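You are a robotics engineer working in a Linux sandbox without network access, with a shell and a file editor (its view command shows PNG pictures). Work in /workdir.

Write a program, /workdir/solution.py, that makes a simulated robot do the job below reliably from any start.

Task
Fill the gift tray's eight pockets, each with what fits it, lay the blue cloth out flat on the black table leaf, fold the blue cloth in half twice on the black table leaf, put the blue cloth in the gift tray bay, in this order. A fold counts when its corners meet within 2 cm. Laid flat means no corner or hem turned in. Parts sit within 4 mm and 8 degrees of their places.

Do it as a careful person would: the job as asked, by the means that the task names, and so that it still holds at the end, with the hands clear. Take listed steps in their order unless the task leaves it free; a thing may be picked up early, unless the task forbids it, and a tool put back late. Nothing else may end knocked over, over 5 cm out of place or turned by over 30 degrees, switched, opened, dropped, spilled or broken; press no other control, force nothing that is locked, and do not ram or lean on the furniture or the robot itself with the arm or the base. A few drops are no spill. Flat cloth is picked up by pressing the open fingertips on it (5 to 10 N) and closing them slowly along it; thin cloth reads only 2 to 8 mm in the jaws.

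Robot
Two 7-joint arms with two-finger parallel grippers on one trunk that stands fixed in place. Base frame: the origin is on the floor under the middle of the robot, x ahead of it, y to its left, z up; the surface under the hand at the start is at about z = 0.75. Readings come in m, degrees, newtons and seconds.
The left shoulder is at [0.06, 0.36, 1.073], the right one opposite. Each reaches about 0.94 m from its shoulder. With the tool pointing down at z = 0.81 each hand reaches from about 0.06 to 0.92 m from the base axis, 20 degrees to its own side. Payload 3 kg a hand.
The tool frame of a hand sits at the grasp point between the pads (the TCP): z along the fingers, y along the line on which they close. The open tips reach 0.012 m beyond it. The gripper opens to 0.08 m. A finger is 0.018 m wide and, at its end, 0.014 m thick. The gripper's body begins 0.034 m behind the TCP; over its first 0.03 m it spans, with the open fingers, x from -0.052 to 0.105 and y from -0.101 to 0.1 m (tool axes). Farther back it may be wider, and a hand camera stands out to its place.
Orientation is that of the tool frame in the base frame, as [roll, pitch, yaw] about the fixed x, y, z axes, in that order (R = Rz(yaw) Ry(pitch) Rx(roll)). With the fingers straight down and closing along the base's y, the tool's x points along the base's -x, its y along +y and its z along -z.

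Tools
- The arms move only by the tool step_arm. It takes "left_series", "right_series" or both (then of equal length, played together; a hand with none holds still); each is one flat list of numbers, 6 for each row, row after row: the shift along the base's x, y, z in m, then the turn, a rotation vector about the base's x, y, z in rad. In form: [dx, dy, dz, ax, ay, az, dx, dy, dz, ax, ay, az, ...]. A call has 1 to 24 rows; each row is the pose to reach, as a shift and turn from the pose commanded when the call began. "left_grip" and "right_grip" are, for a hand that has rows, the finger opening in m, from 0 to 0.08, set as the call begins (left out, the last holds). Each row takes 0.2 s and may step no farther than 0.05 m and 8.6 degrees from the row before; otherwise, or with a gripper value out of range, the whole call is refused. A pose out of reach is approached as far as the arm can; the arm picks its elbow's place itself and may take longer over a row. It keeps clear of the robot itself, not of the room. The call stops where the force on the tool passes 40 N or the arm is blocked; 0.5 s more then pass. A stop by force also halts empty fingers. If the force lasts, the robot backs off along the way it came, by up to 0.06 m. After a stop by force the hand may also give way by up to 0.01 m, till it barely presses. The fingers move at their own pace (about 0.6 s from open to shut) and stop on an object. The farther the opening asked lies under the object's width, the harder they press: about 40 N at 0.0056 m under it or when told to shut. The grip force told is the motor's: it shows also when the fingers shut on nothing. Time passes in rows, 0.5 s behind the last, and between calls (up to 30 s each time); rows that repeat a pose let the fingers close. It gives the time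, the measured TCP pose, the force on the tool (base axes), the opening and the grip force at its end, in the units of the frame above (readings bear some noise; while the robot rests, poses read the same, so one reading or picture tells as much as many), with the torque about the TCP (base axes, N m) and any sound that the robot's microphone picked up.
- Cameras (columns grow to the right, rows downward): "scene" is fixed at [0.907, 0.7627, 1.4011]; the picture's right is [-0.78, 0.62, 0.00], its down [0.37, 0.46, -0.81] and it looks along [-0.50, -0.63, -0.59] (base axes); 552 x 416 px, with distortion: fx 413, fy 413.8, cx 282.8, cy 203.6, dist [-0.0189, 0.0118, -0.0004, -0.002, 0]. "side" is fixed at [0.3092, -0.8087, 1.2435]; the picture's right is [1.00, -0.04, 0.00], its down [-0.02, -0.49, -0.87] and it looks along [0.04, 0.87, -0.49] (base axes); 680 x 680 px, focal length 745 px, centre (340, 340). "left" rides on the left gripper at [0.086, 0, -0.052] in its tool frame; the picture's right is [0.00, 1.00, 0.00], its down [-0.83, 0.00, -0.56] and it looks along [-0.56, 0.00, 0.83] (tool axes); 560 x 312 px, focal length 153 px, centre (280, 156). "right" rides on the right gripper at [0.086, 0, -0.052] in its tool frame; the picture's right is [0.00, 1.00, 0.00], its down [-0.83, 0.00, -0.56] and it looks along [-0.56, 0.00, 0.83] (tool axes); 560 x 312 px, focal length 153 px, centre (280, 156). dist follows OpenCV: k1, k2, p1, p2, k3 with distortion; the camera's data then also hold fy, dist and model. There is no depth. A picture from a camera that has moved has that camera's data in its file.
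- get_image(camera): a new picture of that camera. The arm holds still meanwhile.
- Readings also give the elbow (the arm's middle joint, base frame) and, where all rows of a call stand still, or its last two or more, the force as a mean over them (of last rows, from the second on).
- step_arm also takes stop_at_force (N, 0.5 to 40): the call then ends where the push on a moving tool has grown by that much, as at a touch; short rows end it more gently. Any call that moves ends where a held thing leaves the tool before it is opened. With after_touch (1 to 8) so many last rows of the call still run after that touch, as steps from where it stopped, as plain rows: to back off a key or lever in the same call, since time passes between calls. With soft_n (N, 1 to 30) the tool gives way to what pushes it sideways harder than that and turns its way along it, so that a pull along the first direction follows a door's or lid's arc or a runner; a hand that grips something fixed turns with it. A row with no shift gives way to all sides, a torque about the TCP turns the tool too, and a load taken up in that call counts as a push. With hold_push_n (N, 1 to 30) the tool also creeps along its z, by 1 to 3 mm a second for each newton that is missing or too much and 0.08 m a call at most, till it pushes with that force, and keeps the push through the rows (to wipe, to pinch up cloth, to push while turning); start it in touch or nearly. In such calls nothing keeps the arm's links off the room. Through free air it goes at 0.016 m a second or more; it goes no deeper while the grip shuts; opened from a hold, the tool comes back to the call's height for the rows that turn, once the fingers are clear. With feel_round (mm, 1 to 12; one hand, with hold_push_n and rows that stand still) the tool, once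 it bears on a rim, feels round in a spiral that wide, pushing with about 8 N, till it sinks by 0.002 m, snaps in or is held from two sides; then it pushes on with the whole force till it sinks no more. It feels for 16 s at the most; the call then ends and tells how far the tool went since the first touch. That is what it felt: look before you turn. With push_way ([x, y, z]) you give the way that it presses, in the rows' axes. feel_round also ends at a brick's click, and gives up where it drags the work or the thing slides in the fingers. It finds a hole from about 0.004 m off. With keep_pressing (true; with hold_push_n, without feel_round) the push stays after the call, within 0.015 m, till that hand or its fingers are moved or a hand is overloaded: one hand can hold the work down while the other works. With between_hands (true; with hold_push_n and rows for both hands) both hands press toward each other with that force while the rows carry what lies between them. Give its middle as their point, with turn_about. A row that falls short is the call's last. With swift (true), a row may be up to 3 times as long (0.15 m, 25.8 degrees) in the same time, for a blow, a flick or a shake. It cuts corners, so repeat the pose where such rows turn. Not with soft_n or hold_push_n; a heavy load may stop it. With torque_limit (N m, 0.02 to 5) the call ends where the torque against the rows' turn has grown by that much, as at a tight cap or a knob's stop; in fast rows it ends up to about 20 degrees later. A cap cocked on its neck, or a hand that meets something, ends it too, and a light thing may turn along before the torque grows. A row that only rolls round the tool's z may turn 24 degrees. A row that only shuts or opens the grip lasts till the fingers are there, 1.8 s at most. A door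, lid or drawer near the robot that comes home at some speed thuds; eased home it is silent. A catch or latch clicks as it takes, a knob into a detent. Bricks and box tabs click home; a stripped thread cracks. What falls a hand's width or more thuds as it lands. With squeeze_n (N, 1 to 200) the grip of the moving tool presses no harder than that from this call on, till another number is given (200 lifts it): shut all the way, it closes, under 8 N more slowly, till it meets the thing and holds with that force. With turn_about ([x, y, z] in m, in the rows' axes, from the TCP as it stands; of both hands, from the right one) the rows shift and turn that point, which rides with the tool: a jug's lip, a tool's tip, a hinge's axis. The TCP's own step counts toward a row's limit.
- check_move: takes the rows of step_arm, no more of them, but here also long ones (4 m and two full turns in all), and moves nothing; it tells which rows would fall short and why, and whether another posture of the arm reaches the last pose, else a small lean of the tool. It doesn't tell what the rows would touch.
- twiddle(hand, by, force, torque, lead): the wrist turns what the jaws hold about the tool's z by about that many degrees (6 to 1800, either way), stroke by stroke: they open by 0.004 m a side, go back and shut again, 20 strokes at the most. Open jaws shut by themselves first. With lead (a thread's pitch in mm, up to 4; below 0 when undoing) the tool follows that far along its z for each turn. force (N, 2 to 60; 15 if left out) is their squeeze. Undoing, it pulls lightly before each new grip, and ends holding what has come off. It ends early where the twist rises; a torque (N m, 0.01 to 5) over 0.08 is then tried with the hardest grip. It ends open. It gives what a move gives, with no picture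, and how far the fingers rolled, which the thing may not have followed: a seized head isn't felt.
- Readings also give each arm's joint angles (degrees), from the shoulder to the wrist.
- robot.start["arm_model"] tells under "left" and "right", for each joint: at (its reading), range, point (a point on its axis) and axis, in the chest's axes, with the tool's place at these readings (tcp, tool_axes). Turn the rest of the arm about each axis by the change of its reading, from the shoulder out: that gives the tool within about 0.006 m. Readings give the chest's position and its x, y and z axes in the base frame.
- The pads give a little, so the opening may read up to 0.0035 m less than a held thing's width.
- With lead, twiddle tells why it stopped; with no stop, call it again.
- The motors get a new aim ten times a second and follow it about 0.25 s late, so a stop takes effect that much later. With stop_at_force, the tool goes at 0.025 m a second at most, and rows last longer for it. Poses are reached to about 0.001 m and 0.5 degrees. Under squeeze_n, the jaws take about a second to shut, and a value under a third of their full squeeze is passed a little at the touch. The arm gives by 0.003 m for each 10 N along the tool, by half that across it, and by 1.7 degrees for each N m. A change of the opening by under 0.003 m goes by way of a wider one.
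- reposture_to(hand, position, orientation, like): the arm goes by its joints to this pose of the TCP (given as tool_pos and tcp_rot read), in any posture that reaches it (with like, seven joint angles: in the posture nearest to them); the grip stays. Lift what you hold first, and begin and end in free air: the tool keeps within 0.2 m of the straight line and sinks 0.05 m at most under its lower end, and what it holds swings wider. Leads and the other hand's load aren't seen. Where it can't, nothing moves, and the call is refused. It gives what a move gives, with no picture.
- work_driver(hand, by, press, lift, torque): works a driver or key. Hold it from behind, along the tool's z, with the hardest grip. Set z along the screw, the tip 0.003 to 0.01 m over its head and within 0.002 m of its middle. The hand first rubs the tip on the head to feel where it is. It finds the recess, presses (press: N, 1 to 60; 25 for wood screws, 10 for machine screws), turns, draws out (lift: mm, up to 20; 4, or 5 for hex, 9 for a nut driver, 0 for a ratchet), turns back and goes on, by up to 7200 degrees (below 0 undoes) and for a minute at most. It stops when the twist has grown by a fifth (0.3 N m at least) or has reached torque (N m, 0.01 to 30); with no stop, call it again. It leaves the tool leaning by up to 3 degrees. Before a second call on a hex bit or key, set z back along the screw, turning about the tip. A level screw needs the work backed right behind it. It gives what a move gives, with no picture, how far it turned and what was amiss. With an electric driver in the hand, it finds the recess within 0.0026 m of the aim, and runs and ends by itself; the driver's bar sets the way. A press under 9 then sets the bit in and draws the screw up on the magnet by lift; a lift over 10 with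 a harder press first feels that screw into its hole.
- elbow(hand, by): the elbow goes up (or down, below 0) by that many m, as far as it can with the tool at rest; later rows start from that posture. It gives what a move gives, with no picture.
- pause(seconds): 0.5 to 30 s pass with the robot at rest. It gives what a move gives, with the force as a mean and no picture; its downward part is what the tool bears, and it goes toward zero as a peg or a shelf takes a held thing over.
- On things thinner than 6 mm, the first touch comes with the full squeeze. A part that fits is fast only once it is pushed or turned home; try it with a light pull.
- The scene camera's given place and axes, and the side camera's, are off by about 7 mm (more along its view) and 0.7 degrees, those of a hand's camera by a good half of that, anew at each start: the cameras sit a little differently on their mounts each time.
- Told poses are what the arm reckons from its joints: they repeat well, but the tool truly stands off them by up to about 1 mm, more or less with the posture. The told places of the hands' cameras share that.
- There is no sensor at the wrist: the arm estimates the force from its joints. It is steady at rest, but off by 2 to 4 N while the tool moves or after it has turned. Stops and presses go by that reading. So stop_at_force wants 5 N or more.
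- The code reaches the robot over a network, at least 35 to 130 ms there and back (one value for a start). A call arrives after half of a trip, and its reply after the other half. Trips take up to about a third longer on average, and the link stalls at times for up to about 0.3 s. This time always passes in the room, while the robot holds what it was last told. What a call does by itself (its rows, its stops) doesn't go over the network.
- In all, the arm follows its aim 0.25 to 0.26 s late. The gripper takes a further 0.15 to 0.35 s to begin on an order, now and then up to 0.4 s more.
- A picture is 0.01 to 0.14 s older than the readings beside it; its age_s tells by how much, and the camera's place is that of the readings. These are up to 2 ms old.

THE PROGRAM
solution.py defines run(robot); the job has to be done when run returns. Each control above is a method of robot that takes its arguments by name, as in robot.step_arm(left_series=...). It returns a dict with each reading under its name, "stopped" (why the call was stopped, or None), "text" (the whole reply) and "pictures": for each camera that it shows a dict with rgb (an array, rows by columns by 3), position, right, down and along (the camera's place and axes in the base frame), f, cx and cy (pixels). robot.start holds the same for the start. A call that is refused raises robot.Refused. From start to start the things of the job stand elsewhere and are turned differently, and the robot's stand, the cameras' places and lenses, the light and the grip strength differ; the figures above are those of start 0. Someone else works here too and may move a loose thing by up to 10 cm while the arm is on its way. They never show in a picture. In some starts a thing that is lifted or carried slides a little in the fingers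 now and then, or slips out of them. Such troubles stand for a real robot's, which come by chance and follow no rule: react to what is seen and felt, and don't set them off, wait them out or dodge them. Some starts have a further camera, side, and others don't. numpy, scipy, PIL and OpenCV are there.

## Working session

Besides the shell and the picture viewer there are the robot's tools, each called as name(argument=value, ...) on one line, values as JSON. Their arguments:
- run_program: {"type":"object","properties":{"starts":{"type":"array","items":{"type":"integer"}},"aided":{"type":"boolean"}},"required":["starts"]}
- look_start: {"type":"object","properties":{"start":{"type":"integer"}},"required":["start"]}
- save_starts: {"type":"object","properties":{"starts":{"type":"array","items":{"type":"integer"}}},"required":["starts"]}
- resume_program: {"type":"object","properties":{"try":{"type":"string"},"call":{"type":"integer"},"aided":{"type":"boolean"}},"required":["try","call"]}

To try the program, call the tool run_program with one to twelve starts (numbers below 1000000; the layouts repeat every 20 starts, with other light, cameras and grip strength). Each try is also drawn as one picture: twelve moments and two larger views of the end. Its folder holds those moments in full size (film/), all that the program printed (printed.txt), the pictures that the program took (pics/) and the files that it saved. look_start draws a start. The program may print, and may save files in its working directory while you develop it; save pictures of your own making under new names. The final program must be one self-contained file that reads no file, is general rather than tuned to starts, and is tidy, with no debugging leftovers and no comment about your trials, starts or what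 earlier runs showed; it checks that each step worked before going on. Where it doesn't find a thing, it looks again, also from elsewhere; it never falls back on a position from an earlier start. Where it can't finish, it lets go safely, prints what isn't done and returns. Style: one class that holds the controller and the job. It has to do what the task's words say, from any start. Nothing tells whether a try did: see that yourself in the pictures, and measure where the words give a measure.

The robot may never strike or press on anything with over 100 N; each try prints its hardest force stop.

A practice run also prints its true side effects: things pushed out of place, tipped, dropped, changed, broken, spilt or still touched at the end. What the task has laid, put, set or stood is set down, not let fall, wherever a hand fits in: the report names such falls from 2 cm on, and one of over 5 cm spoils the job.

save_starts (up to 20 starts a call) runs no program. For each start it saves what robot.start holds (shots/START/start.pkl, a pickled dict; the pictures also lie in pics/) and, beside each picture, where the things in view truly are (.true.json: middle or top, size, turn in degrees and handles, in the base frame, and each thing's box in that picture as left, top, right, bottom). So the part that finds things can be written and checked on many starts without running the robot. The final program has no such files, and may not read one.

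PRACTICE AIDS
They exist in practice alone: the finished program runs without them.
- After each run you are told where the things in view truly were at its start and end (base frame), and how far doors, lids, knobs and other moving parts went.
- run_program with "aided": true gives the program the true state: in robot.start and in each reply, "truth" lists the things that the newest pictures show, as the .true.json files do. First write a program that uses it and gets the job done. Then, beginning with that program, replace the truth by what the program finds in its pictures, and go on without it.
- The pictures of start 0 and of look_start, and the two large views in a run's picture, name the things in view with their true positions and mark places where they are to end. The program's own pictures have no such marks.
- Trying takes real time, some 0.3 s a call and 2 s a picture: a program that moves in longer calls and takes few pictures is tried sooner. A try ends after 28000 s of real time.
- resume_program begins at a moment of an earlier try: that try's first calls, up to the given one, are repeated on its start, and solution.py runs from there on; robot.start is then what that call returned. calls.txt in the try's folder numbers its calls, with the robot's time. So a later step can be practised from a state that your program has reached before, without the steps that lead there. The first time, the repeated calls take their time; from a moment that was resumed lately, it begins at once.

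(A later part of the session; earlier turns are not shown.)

```bash
cd /workdir; ls; wc -l src/*.py; cat src/a_head.py src/b_geom.py
```

```text
__pycache__
build.py
cm.py
core.py
cs.py
cv.py
dev0.py
devlog.py
ed.py
exp.py
lg.py
off.py
pics
runs
sh.py
shots
show.py
sol_full.py
solution.py
src
start0
su.py
tmp
tools_a.py
zoom.py
zoom2.py
   86 src/a_head.py
   55 src/b_geom.py
  104 src/c_move.py
  208 src/d_see.py
  139 src/e_find.py
  268 src/f_parts.py
   90 src/g_cloth_see.py
  250 src/h_cloth.py
   14 src/z_run.py
 1214 total
"""Packs the gift tray: eight parts into their pockets, then the cloth, folded twice, into the bay.

A hand's pose is (x, y, z, yaw, lean) in m and degrees. At yaw 0 and lean 0 the fingers point
down, close along y, and the hand's camera is on the robot's side; lean turns the hand about the
line on which the fingers close. A thing's pose is (x, y, z of its foot, yaw, pitch).
"""
from itertools import permutations, product
from types import SimpleNamespace as Record

import cv2
import numpy as np
from scipy import ndimage
from scipy.optimize import least_squares
from scipy.spatial.transform import Rotation

HANDS = ("left", "right")
SIDE = {"left": 1, "right": -1}
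OTHER = {"left": "right", "right": "left"}
TABLE = 0.75
TIP = 0.012                   # the fingertips reach this far beyond the TCP
TRAVEL = TABLE + 0.1          # TCP height at which a held part clears all that lies on the leaf
HOVER = np.array([0, 0, 0.04, 0, 0])
GRIP_DEPTH = 0.008            # how far the fingertips reach down a part's sides
LEANS = (0, 8, -8, 16, 24)
LEAF = np.array([0.32, 1.28])
CLOTH = 0.25                  # the side of the square cloth
CORNER_INSET = 0.039          # from a corner of the cloth to its pinch
TOUCH = TABLE + TIP + 0.002   # TCP height at which the fingertips touch flat cloth
SKIM = 0.02                   # room under the fingertips for cloth that is drawn along
ONE_PLY, TWO_PLIES = 0.0007, 0.0022    # the least that a pleat of cloth reads in the jaws
CLEAR = np.array([0.02, 0.04])         # from the work spot to where the cloth has room to turn
STAND = 0.17                  # x of the front of the robot's stand

# The tray in its own frame: the bay lies toward +y, the foam insert toward -y.
TRAY = np.array([0.186, 0.284])
TRAY_FLOOR, FOAM_TOP, TRAY_RIM = 0.0036, 0.013, 0.016
FOAM_X, FOAM_Y = 0.09, (-0.139, -0.021)
BAY, BAY_Y = np.array([0.176, 0.158]), 0.0585

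# The parts in packing order, which keeps the fingers clear of those already packed.
# body: the coloured block or pot that is gripped; edge: its rounding; nose: what stands out from its +x end;
# turns: in how many ways it fits its pocket (0: round); jaws: the hand's yaws in the tray's frame
# that leave room for the fingers; colour: ranges of hue, saturation, and brightness over the leaf's.
PARTS = {
    "mini driver": Record(body=(0.050, 0.016, 0.016), edge=0.0025, nose=(0.034, 0.003), turns=2,
                          pocket=(-0.042, -0.037), jaws=(0,), colour=((-10, 11), (0.38, 1), (1.2, 2.2))),
    "lens brush": Record(body=(0.046, 0.020, 0.018), edge=0.003, nose=(0.022, 0.015), turns=2,
                         pocket=(0.051, -0.037), jaws=(0,), colour=((40, 66), (0.35, 1), (1.8, 2.8))),
    "hook box": Record(body=(0.040, 0.028, 0.018), edge=0.0002, nose=None, turns=2,
                       pocket=(-0.064, -0.116), jaws=(0, 90), colour=((-60, -5), (0.08, 0.45), (1.6, 3))),
    "wax cube": Record(body=(0.024, 0.024, 0.022), edge=0.0015, nose=None, turns=4,
                       pocket=(-0.018, -0.116), jaws=(0,), colour=((88, 138), (0.25, 1), (1.1, 2))),
    "screw vial": Record(body=(0.022, 0.022, 0.026), edge=0.001, nose=None, turns=0,
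                         pocket=(0.068, -0.121), jaws=(0, 90), colour=((0, 360), (0, 0.2), (1.7, 2.4))),
    "pad pot": Record(body=(0.031, 0.031, 0.020), edge=0.001, nose=None, turns=0,
                      pocket=(0.024, -0.115), jaws=(0,), colour=((20, 39), (0.35, 1), (2.3, 3.3))),
    "gel pot": Record(body=(0.040, 0.040, 0.022), edge=0.001, nose=None, turns=0,
                      pocket=(0.062, -0.079), jaws=(90,), colour=((243, 298), (0.15, 1), (1.3, 2.2))),
    "cleaner bottle": Record(body=(0.066, 0.026, 0.026), edge=0.003, nose=(0.030, 0.02), turns=2,
                             pocket=(-0.036, -0.075), jaws=(0,), colour=((148, 184), (0.22, 1), (1.3, 2.2))),
}
CLOTH_COLOUR = ((190, 226), (0.16, 0.8), (1.2, 2))
TRAY_COLOUR = ((195, 230), (0.2, 1), (0.6, 1))
FOAM_COLOUR = ((0, 360), (0, 0.28), (1.9, 2.8))


class GiftTrayPacker:
    """Drives both arms, reads the hands' cameras and does the job."""
    LOW, BK, SL, DR, PU = 0.012, 0.0, 0.008, 0.02, 7

    def __init__(self, robot):
        self.robot = robot
        self.reading = robot.pause(seconds=0.5)
        self.ordered = {hand: self.measured(hand) for hand in HANDS}
        self.pose = {hand: np.r_[self.ordered[hand][0], 0, 0] for hand in HANDS}
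        self.mount = {hand: np.zeros(6) for hand in HANDS}
        self.leaf = None
        self.tray = None
        self.spot = None
        self.cloth_at = None
        self.chance = np.random.default_rng(0)
        self.seen = {}
        self.failed = []
        self.moved = []
        self.packed = set()

    # ------------------------------------------------------------------ geometry

    @staticmethod
    def wrap(angle, about=0.0, period=360.0):
        return (angle - about + period / 2) % period - period / 2 + about

    @staticmethod
    def heading(yaw):
        return np.array([np.cos(np.radians(yaw)), np.sin(np.radians(yaw))])

    @staticmethod
    def bearing(vector):
        return np.degrees(np.arctan2(vector[1], vector[0]))

    @staticmethod
    def axes(pose):
        """The rotation matrix of a thing's pose."""
        (cy, cp), (sy, sp) = np.cos(np.radians(pose[3:5])), np.sin(np.radians(pose[3:5]))
        return np.array([[cy * cp, -sy, cy * sp], [sy * cp, cy, sy * sp], [-sp, 0, cp]])

    def tool_turn(self, pose):
        return Rotation.from_matrix(self.axes(pose) * [-1, 1, -1])

    def to_base(self, pose, points):
        return np.asarray(points) @ self.axes(pose).T + pose[:3]

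    def to_own(self, pose, points):
        return (np.asarray(points) - pose[:3]) @ self.axes(pose)

    @staticmethod
    def at_height(pose, z):
        return np.r_[pose[:2], z, pose[3:]]

    @staticmethod
    def box(xs, ys, zs):
        return np.array(list(product(xs, ys, zs)))

    @staticmethod
    def shoulder(hand):
        return np.array([0.06, 0.36 * SIDE[hand], 1.073])

    def hand_pose(self, hand, point, yaw, lean=0.0):
        """The pose with its yaw brought into the range of the wrist."""
        outward = self.bearing(np.asarray(point[:2]) - self.shoulder(hand)[:2])
        return np.r_[point, self.wrap(yaw, outward - 45 * SIDE[hand]), lean]

    def strain(self, hand, pose):
        """0 where the arm is at ease, growing toward 1 at the end of its reach or wrist turn, or beside the other arm."""
        way = pose[:3] - self.shoulder(hand)
        own = way @ self.axes(pose)
        wrist = np.hypot(np.hypot(*own[:2]) - 0.088, own[2] + 0.207)
        twist = abs(pose[3] - self.bearing(way) + 45 * SIDE[hand])
        room = np.linalg.norm((self.to_base(pose, (0, 0, 0.207)) - self.shoulder(OTHER[hand]))[:2])
        return max(0, (0.235 - wrist) / 0.045, (wrist - 0.66) / 0.035, (twist + abs(pose[4]) - 140) / 22, (0.27 - room) / 0.04)
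```

```bash
cd /workdir; cat src/c_move.py src/d_see.py
```

```text
    # ------------------------------------------------------------------ motion

    def measured(self, hand):
        return (np.array(self.reading[hand + "_tool_pos"]),
                Rotation.from_euler("xyz", self.reading[hand + "_tcp_rot"], degrees=True))

    def gap(self, hand):
        return self.reading[hand + "_finger_gap"]

    def move(self, ways, step=0.045, grip=None, rest=0, **options):
        """Takes each hand through its list of poses, all together. Tells whether they arrived."""
        for _ in range(12):
            rows = {hand: [self.pose[hand]] for hand in ways}
            for goals in zip(*ways.values()):
                spans = [goal - rows[hand][-1] for hand, goal in zip(ways, goals)]
                count = max(max(np.linalg.norm(s[:3]) / step, np.linalg.norm(s[3:]) / 7, 1) for s in spans)
                for hand, goal in zip(ways, goals):
                    rows[hand] += list(np.linspace(rows[hand][-1], goal, int(np.ceil(count - 1e-6)) + 1)[1:])
            rows, rest = {hand: poses[1:] + poses[-1:] * rest for hand, poses in rows.items()}, 0
            if not self.send({hand: poses[:24] for hand, poses in rows.items()}, grip, options):
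                return False
            ways = {hand: poses[24:] for hand, poses in rows.items()}
            if not any(ways.values()):
                misses = np.array([self.pose[hand] - poses[-1] for hand, poses in rows.items()])
                return bool((np.abs(misses) < (0.006, 0.006, 0.1 if "hold_push_n" in options else 0.006, 4, 4)).all())
        return False

    def send(self, rows, grip, options):
        """One call of step_arm; keeps track of the pose that the robot counts the next rows from."""
        call, ends = dict(options), {}
        for hand, poses in rows.items():
            place, turn = self.ordered[hand]
            shifts = [np.r_[p[:3] - place, (self.tool_turn(p) * turn.inv()).as_rotvec()] for p in poses]
            call[hand + "_series"] = np.ravel(shifts).tolist()
            ends[hand] = np.array(poses[-1])
            if grip is not None:
                call[hand + "_grip"] = float(grip)
        self.reading = self.robot.step_arm(**call)
        stopped = bool(self.reading["stopped"])
        for hand, end in ends.items():
            place, turn = self.measured(hand)
            if (self.tool_turn(end) * turn.inv()).magnitude() > 0.025:
                yaw, lean, _ = Rotation.from_matrix(turn.as_matrix() * [-1, 1, -1]).as_euler("ZYX", degrees=True)
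                end[3:] = self.wrap(yaw, end[3]), lean
            if stopped or "hold_push_n" in options or np.linalg.norm(place - end[:3]) > 0.003:
                end[:3] = place
            self.pose[hand], self.ordered[hand] = end, (end[:3].copy(), self.tool_turn(end))
        return not stopped

    def go(self, hand, *poses, **options):
        return self.move({hand: poses or [self.pose[hand]]}, **options)

    def travel(self, goals, **options):
        """Up, across around the shoulder, and down to each hand's goal."""
        ways = {}
        for hand, goal in goals.items():
            start, end = (self.at_height(p, max(p[2], TRAVEL)) for p in (self.pose[hand], goal))
            middle = (start + end) / 2
            if np.linalg.norm(end[:2] - start[:2]) > 0.15:
                middle[:2] = self.in_reach(hand, middle[:2])
            ways[hand] = [start, middle, end, goal]
        return self.move(ways, **options)

    def lower(self, hand, goal, **options):
        """Goes down to the goal; an arm that is cramped near its shoulder swings its elbow aside for it."""
        if self.go(hand, goal, **options):
            return True
        if self.reading["stopped"]:
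            return False
        self.reading = self.robot.elbow(hand=hand, by=-0.08)
        return self.go(hand, goal, **options)

    def settle(self, hand, goal):
        """Goes to the pose and takes out what error the joints tell."""
        if not self.lower(hand, goal, step=0.015, rest=1):
            return False
        for _ in range(3):
            place, turn = self.measured(hand)
            error = np.r_[goal[:2] - place[:2], 0, (self.tool_turn(goal) * turn.inv()).as_rotvec(degrees=True)[2], 0]
            if np.linalg.norm(error[:2]) < 0.0004 and abs(error[3]) < 0.25:
                break
            self.go(hand, self.pose[hand] + 0.6 * np.clip(error, -1, 1), step=0.015)
        return True

    def in_reach(self, hand, spot):
        way = spot - self.shoulder(hand)[:2]
        return spot + way * (np.clip(np.linalg.norm(way), 0.32, 0.74) / np.linalg.norm(way) - 1)

    def lookout(self, hand, spot, height, yaw=0.0):
        """A pose from which the camera sees the spot on the table from about that height."""
        point = self.in_reach(hand, np.asarray(spot[:2]) + 0.063 * self.heading(yaw))
        return self.hand_pose(hand, np.r_[point, TABLE + height - 0.078], yaw, 20)

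    def park(self, hand):
        """Puts the hand aside, with its elbow up."""
        goal = np.array([0.38, 0.58 * SIDE[hand], TABLE + 0.28, 0, 0])
        if np.abs(self.pose[hand] - goal).max() > 0.01:
            self.travel({hand: goal})
        if abs(self.reading[hand + "_joint angles"][2]) > 55:
            self.reading = self.robot.elbow(hand=hand, by=0.3)

    def make_room(self, hand):
        self.park(OTHER[hand])

    # ------------------------------------------------------------------ pictures

    def look(self, hand):
        """A picture from the hand, with its colours scaled so that the black leaf reads (1, 1, 1)."""
        picture = self.robot.get_image(camera=hand)["pictures"][hand]
        rgb = np.asarray(picture["rgb"], np.float32)
        sample = cv2.blur(rgb, (5, 5))[:200:3, ::3].reshape(-1, 3)
        grey = sample[np.ptp(sample, axis=1) <= 0.25 * sample.max(1)]
        level = grey.sum(1)
        rgb = rgb / np.maximum(grey[level <= 1.6 * np.percentile(level, 25)].mean(0), 1)
        return Record(hand=hand, rgb=rgb, hsv=cv2.cvtColor(cv2.GaussianBlur(rgb, (0, 0), 0.7), cv2.COLOR_RGB2HSV),
                      axes=np.c_[picture["right"], picture["down"], picture["along"]],
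                      place=np.array(picture["position"]), f=picture["f"],
                      centre=np.array([picture["cx"], picture["cy"]]) - 0.5,
                      tool=self.measured(hand), gap=self.gap(hand))

    def camera(self, view):
        """The camera's axes and place, corrected for the way that it sits on its mount."""
        mount = self.mount[view.hand]
        return view.axes @ cv2.Rodrigues(np.radians(mount[:3]))[0], view.place + view.axes @ mount[3:]

    def project(self, view, points):
        axes, place = self.camera(view)
        own = (points - place) @ axes
        return own[..., :2] / np.maximum(own[..., 2:], 0.005) * view.f + view.centre

    def shade(self, view, solids=()):
        """The pixels that the gripper or one of the convex solids covers."""
        place, turn = view.tool
        finger = np.r_[self.box((-0.011, 0.011), (0, 0.015), (TIP,)), self.box((-0.012, 0.012), (0, 0.03), (-0.04,))]
        gripper = [(finger + [0, view.gap / 2, 0]) * [1, side, 1] for side in (-1, 1)]
        gripper.append(self.box((-0.03, 0.03), (-0.11, 0.11), (-0.036, -0.06)))
        mask = np.zeros(view.rgb.shape[:2], np.uint8)
        for solid in [turn.apply(piece) + place for piece in gripper] + list(solids):
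            cv2.fillConvexPoly(mask, cv2.convexHull(self.project(view, solid).round().astype(np.int32)), 1)
        return cv2.dilate(mask, np.ones((5, 5), np.uint8))

    @staticmethod
    def likeness(view, colour):
        """From 0 to 1 for each pixel: how well it has the colour."""
        (hue0, hue1), (sat0, sat1), (dim, bright) = colour
        hue, sat, value = cv2.split(view.hsv)
        fits = ((hue - hue0) % 360 <= hue1 - hue0) & (sat >= sat0) & (sat <= sat1)
        return fits * np.clip((value - dim) / (bright - dim), 0, 1)

    @staticmethod
    def bare(view):
        """The pixels that look like the black leaf."""
        return (view.hsv[..., 2] < 1.7) & (view.hsv[..., 1] < 0.3)

    @staticmethod
    def grid(centre, size, cell):
        """The spots of a map of the table; x runs down its rows, y along them."""
        xs, ys = (c + cell * np.arange(-(s / 2 // cell), s / 2 // cell + 1) for c, s in zip(centre, size))
        return np.dstack(np.meshgrid(xs, ys, indexing="ij"))

    def chart(self, view, image, spots, z, unseen=0.0):
        """Redraws an image of the view as a map of the level z."""
        pixels = self.project(view, np.dstack([spots, np.full(spots.shape[:2], z)])).astype(np.float32)
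        image = image.astype(np.float32)
        image[self.shade(view) > 0] = unseen
        return cv2.remap(image, pixels, None, cv2.INTER_LINEAR, borderValue=unseen)

    def outside(self, spots, centre, size, yaw=0.0):
        """How far each spot lies outside the rectangle; below 0 within it."""
        own = (spots - centre[:2]) @ np.c_[self.heading(yaw), self.heading(yaw + 90)]
        return (np.abs(own) - np.asarray(size[:2]) / 2).max(-1)

    @staticmethod
    def contrast(chart, within, around):
        """For each spot of a map: its mean within a shape set there, less its mean around the shape."""
        kernel = within / within.sum() - around / around.sum()
        return cv2.filter2D(chart, -1, kernel.astype(np.float32), borderType=cv2.BORDER_CONSTANT)

    # ------------------------------------------------------------------ fitting outlines

    @staticmethod
    def body(name):
        """Points that span the part's body with its rounded edges, in its own frame."""
        part = PARTS[name]
        half, arc = np.array(part.body) / 2 - part.edge, np.radians([0, 30, 60, 90])
        if part.turns:
            corner = half + part.edge * np.array([[np.cos(a) * np.cos(b), np.sin(a) * np.cos(b), np.sin(b)]
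                                                  for a in arc for b in arc])
        else:
            corner = np.array([[r * np.cos(a), r * np.sin(a), z] for a in np.radians(range(0, 91, 10))
                               for r, z in half[1:] + part.edge * np.c_[np.cos(arc), np.sin(arc)]])
        return np.vstack([corner * signs for signs in product((-1, 1), repeat=3)]) + [0, 0, part.body[2] / 2]

    def nose(self, name):
        length, _, height = PARTS[name].body
        reach, thick = PARTS[name].nose
        return self.box((0, reach), (-thick / 2, thick / 2), (-thick / 2, thick / 2)) + [length / 2, 0, height / 2]

    def solids(self, name, pose):
        pieces = [self.body(name)] + ([self.nose(name)] if PARTS[name].nose else [])
        return [self.to_base(pose, piece) for piece in pieces]

    @staticmethod
    def along(corners, spacing):
        """Evenly spaced points on a closed polygon, and the polygon's direction at each."""
        sides = np.roll(corners, -1, 0) - corners
        lengths = np.linalg.norm(sides, axis=1)
        marks = np.arange(spacing / 2, lengths.sum(), spacing)
        which = np.searchsorted(np.cumsum(lengths), marks)
        ways = sides[which] / lengths[which, None]
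        return corners[which] + ways * (marks - (np.cumsum(lengths) - lengths)[which])[:, None], ways

    def part_outline(self, name, pose, view, sunk):
        """The silhouette of the part's body above the level sunk: points and directions."""
        body, (length, _, height) = self.body(name), PARTS[name].body
        pixels = self.project(view, self.to_base(pose, body)).astype(np.float32)
        points, ways = self.along(body[cv2.convexHull(pixels, clockwise=True, returnPoints=False).ravel()], 0.0015)
        under_nose = bool(PARTS[name].nose) & (points[:, 0] > length / 2 - 0.004) & (points[:, 2] < 0.7 * height)
        shown = (points[:, 2] >= sunk) & ~under_nose
        return points[shown], ways[shown], []

    def tray_outline(self, pose, view, held=()):
        """The rims of the foam and its pockets: points, directions, and the solids that may hide them."""
        foam = self.box((-FOAM_X, FOAM_X), FOAM_Y, (FOAM_TOP,))[[0, 2, 3, 1]]
        points, ways = self.along(foam, 0.004)
        eye = self.to_own(pose, self.camera(view)[1])
        behind_wall = (np.cross(ways, eye - points)[:, 2] < 0) & (ways[:, 0] > -0.5)
        points[behind_wall, 2] = TRAY_RIM
        rims, solids = [(points, ways)], list(held)
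        for name, part in PARTS.items():
            x, y = (part.body[0] + (part.nose or (0,))[0]) / 2 + 0.001, part.body[1] / 2 + 0.001
            middle = np.r_[part.pocket, 0]
            if name in self.packed:
                solids.append(self.to_base(pose, self.box((-x, x), (-y, y), (FOAM_TOP, TRAY_FLOOR + part.body[2])) + middle))
            elif part.turns:
                rims.append(self.along(self.box((-x, x), (-y, y), (FOAM_TOP,))[[0, 1, 3, 2]] + middle, 0.004))
            else:
                ring = np.array([np.r_[self.heading(-a) * x, FOAM_TOP] for a in range(0, 360, 10)])
                rims.append(self.along(ring + middle, 0.004))
        return *(np.vstack(column) for column in zip(*rims)), solids

    def find_edges(self, view, pose, outline, reach, bright):
        """Looks for an edge across the outline at each of its points, up to reach pixels away.

        The thing lies to the left of its outline. It is brighter than what is beside it, or else
        is told from that by its colour.
        """
        points, ways, solids = outline(pose, view)
        pixels = self.project(view, self.to_base(pose, points))
        shown = ndimage.map_coordinates(self.shade(view, solids), pixels.T[::-1], order=0, cval=1) == 0
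        points, ways, pixels = points[shown], ways[shown], pixels[shown]
        if len(points) < 8:
            return None
        tangents = self.project(view, self.to_base(pose, points + 1e-4 * ways)) - pixels
        normals = tangents[:, ::-1] * [-1, 1] / np.maximum(np.linalg.norm(tangents, axis=1), 1e-9)[:, None]
        offsets = np.arange(-reach - 0.75, reach + 0.76, 0.125)
        lines = (pixels[:, None] + normals[:, None] * offsets[:, None]).astype(np.float32)
        profiles = cv2.remap(cv2.GaussianBlur(view.rgb, (0, 0), 0.5), lines, None, cv2.INTER_CUBIC,
                             borderMode=cv2.BORDER_REPLICATE)
        if bright:
            tint = np.tile([1.0, 1.0, 0.0], (len(points), 1))
        else:
            tint = np.median(profiles[:, 0], axis=0) - profiles[:, -4:].mean(1)
            tint -= 0.75 * tint.mean(1, keepdims=True)
        levels = np.einsum("ijk,ik->ij", profiles, tint / np.maximum(np.linalg.norm(tint, axis=1), 1e-6)[:, None])
        drops, offsets = levels[:, :-12] - levels[:, 12:], offsets[6:-6]
        best = (drops * np.exp(-(offsets / reach) ** 2 / (2 if reach > 3 else 20))).argmax(1)
        found = (drops.max(1) > 0.12) & (np.abs(offsets[best]) < reach)
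        return Record(view=view, points=points[found], normals=normals[found], count=len(points),
                      pixels=(pixels + normals * offsets[best, None])[found])

    def fit(self, views, outline, pose, play, reaches=(5, 3, 2), bright=False, mount_play=None, seeds=None):
        """Moves the outline onto the edges in the views; with mount_play, the camera on its mount too.

        play tells how far the pose may be off, along and about the thing's own axes; seeds tell
        where the thing seems to be in each view. Returns the pose and the share of the outline
        that lies on an edge in the worst view.
        """
        hand, start, share = views[0].hand, np.array(pose, float), 0.0
        play = np.r_[play, np.zeros(6) if mount_play is None else mount_play]
        mount, free = self.mount[hand].copy(), np.flatnonzero(play)

        def apply(values):
            change = np.zeros(11)
            change[free] = values * play[free]
            self.mount[hand] = mount + change[5:]
            return np.r_[self.to_base(start, change[:3]), start[3:] + change[3:5]]

        def misses(values, matches):
            at = apply(values)
            return [((self.project(m.view, self.to_base(at, m.points)) - m.pixels) * m.normals).sum(1) for m in matches]

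        values = np.zeros(len(free))
        for reach in reaches:
            poses, seeds = seeds or [apply(values)] * len(views), None
            matches = [self.find_edges(view, at, outline, reach, bright) for view, at in zip(views, poses)]
            matches = [match for match in matches if match]
            if not matches:
                return apply(0 * values), 0.0
            values = least_squares(lambda v: np.concatenate(misses(v, matches) + [np.tile(v / 4, 16)]), values,
                                   loss="cauchy", f_scale=reach / 3).x
            share = min((np.abs(miss) < 1.2).sum() / m.count for miss, m in zip(misses(values, matches), matches))
        return apply(values), share

    def fit_part(self, name, views, pose, play=(0.01, 0.01, 0, 10, 0), sunk=-1.0, **options):
        play = np.multiply(play, [1, 1, 1, PARTS[name].turns > 0, PARTS[name].turns > 0])
        return self.fit(views, lambda at, view: self.part_outline(name, at, view, sunk), pose, play, **options)

    def fit_tray(self, views, pose, held=(), **options):
        return self.fit(views, lambda at, view: self.tray_outline(at, view, held), pose, (0.01, 0.01, 0, 4, 0),
                        bright=True, **options)
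```

```bash
cd /workdir; cat src/e_find.py
```

```text
    # ------------------------------------------------------------------ finding things

    def spot_leaf(self, views):
        """The middle of the black leaf."""
        spots = self.grid((0.5, 0), (0.76, 1.8), 0.004)
        dark = np.where(spots[..., 1] > 0, *(self.chart(view, self.bare(view), spots, TABLE, 0.5) for view in views))
        out = self.outside(self.grid((0, 0), LEAF + 0.06, 0.004), np.zeros(2), LEAF)
        score = self.contrast(dark, (out < 0) & (out > -0.03), out > 0)
        return spots.reshape(-1, 2)[score.argmax()] if score.max() > 0.25 else None

    def spot_tray(self, view, near=None):
        """The tray's pose from one picture: anywhere on the leaf, or close to the pose near."""
        if near is None:
            spots, yaws, least = self.grid((self.leaf[0], view.place[1]), (0.6, 1.1), 0.004), range(-180, 180, 4), 0.8
        else:
            spots, yaws, least = self.grid(near[:2], (0.44, 0.44), 0.004), [near[3]], 0.3
        foam, blue = (self.chart(view, self.likeness(view, colour), spots, TABLE + FOAM_TOP)
                      for colour in (FOAM_COLOUR, TRAY_COLOUR))
        window, best = self.grid((0, 0), (0.38, 0.38), 0.004), (least, None)
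        for yaw in yaws:
            out = self.outside(window, np.zeros(2), TRAY, yaw)
            bay = window @ self.heading(yaw + 90) > FOAM_Y[1]
            ring = (out > 0.002) & (out < 0.02)
            score = self.contrast(foam, (out < -0.002) & ~bay, ring | (out < 0) & bay)
            score += self.contrast(blue, (out < 0) & bay, ring | (out < 0) & ~bay)
            if score.max() > best[0]:
                best = score.max(), np.r_[spots.reshape(-1, 2)[score.argmax()], TABLE, yaw, 0]
        return None if best[1] is None else self.fit_tray([view], best[1], reaches=(4, 3, 2))[0]

    def spot_part(self, name, view, centre, size):
        """The likeliest pose of the part within that area, and a score from 0 to 1."""
        part, spots = PARTS[name], self.grid(centre, size, 0.002)
        z = TABLE + 0.9 * part.body[2]
        chart = self.chart(view, self.likeness(view, part.colour), spots, z)
        chart = cv2.morphologyEx(chart, cv2.MORPH_CLOSE, np.ones((5, 5), np.uint8))
        window, best = self.grid((0, 0), (0.1, 0.1), 0.002), (-1, None)
        for yaw in np.arange(0, 360 / part.turns, 7.5) if part.turns else [0]:
            if part.turns:
                out = self.outside(window, np.zeros(2), part.body, yaw)
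            else:
                out = np.linalg.norm(window, axis=2) - part.body[0] / 2
            score = self.contrast(chart, out < 0, (out > 0.002) & (out < 0.01))
            if name == "screw vial":
                score -= self.near_bottle(view, spots, z)
            if score.max() > best[0]:
                best = score.max(), np.r_[spots.reshape(-1, 2)[score.argmax()], TABLE, yaw, 0]
        return best[1], best[0]

    def near_bottle(self, view, spots, z):
        """A penalty for grey things that join the bottle: its cap looks much like the vial."""
        bottle = self.chart(view, self.likeness(view, PARTS["cleaner bottle"].colour), spots, z) > 0.5
        return 0.4 * ndimage.binary_dilation(ndimage.binary_opening(bottle, iterations=2), np.ones((3, 3)), 9)

    def point_nose(self, name, pose, view):
        """The pose, turned round if the part's nose is at the other end."""
        if not PARTS[name].nose:
            return pose
        (length, _, height), (reach, thick) = PARTS[name].body, PARTS[name].nose
        xs, z = length / 2 + reach * np.linspace(0.3, 0.85, 12), [(height + thick) / 2]
        aside = thick / 2 + np.linspace(0.003, 0.007, 7)
        strips = np.array([self.box(xs, ys, z) for ys in (thick * np.linspace(-0.3, 0.3, 7), aside, -aside)])

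        def stands_out(turn):
            pixels = self.project(view, self.to_base(pose + [0, 0, 0, turn, 0], strips)).astype(np.float32)
            on, *beside = np.median(cv2.remap(view.rgb, pixels, None, cv2.INTER_LINEAR), axis=1)
            coloured = max(0, np.ptp(on) - 0.3 * on.max())
            if name == "lens brush":
                step = min(abs((on - off).mean()) + 3 * np.ptp(on - off) for off in beside)
                return step - 2 * max(0, on.max() - 1.7) - 3 * coloured
            return min(abs((on - off).mean()) for off in beside) - 3 * coloured

        turn = max((0, 180), key=lambda end: max(stands_out(end + error) for error in range(-6, 7)))
        return pose + [0, 0, 0, turn, 0]

    def find_leaf_and_tray(self):
        for x, height in ((0.5, 0.45), (0.4, 0.5), (0.6, 0.4)):
            self.travel({hand: self.lookout(hand, (x, 0.3 * SIDE[hand]), height) for hand in HANDS}, grip=0.08)
            views = [self.look(hand) for hand in HANDS]
            self.leaf = self.spot_leaf(views)
            if self.leaf is not None:
                self.tray = self.spot_tray(views[1])
                return self.find_tray()
        raise RuntimeError("the black table leaf was not found")

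    def find_tray(self):
        """Looks for the tray from above where it was, then from elsewhere."""
        spots = [(self.leaf[0], y) for y in (-0.35, -0.1, -0.55, 0.15)]
        for spot in spots if self.tray is None else [self.tray[:2]] + spots:
            self.travel({"right": self.lookout("right", spot, 0.28)})
            pose = self.spot_tray(self.look("right"))
            if pose is not None:
                self.tray = pose
                return
        raise RuntimeError("the gift tray was not found")

    def calibrate_right(self):
        """Learns how the right camera sits on its mount from views of the foam from all round."""
        for _ in range(3):
            middle, views = self.to_base(self.tray, [0, np.mean(FOAM_Y), 0])[:2], []
            for yaw, aside, z in ((0, 0.1, 0.11), (-75, 0, 0.08), (0, -0.1, 0.11), (105, 0, 0.08)):
                spot = middle + 0.03 * self.heading(yaw) + [0, aside]
                point = self.in_reach("right", spot)
                lean = 20 * (yaw == 0 and np.linalg.norm(point - spot) > 0.005)
                self.go("right", self.hand_pose("right", np.r_[point, TABLE + z], yaw, lean), rest=1)
                views.append(self.look("right"))
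            seeds = [self.spot_tray(view, self.tray) for view in views]
            if all(seed is not None for seed in seeds):
                pose, share = self.fit_tray(views, self.tray, reaches=(3, 3, 2), seeds=seeds,
                                            mount_play=[0.5] * 3 + [0.005] * 3)
                if share > 0.7:
                    self.tray = pose
                    return
            self.mount["right"] = np.zeros(6)
            self.find_tray()
        raise RuntimeError("the pockets could not be measured")

    def calibrate_left(self, name, pose):
        """Learns the left camera's offset on its mount from two opposite views of a part."""
        views = []
        for yaw in (-90, 90):
            self.travel({"left": self.lookout("left", pose, 0.18, yaw)})
            views.append(self.look("left"))
        seeds = [self.spot_part(name, view, pose[:2], (0.12, 0.12))[0] for view in views]
        seeds = [np.r_[seed[:3], self.wrap(seed[3], pose[3], 360 / (PARTS[name].turns or 360)), 0] for seed in seeds]
        _, share = self.fit_part(name, views, pose, seeds=seeds, mount_play=[0, 0, 0, 0.005, 0.005, 0.003])
        if share < 0.6:
            self.mount["left"] = np.zeros(6)

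    def survey(self, attempt=0):
        """Looks over the whole leaf with both hands and notes where each part seems to be."""
        x, height = self.leaf[0] + (0, 0.06, -0.06)[attempt % 3], (0.34, 0.3, 0.38)[attempt % 3]
        best = dict.fromkeys(PARTS, (None, 0.3))
        for ys in ((0.16, -0.36), (0.44, -0.1)):
            self.travel({hand: self.lookout(hand, (x, y + self.leaf[1]), height) for hand, y in zip(HANDS, ys)}, grip=0.08)
            for view, name in product([self.look(hand) for hand in HANDS], PARTS):
                found = self.spot_part(name, view, (self.leaf[0] + 0.04, view.place[1]), (0.46, 0.48))
                best[name] = max(best[name], found, key=lambda candidate: candidate[1])
        self.seen = {name: pose for name, (pose, _) in best.items() if pose is not None}
```

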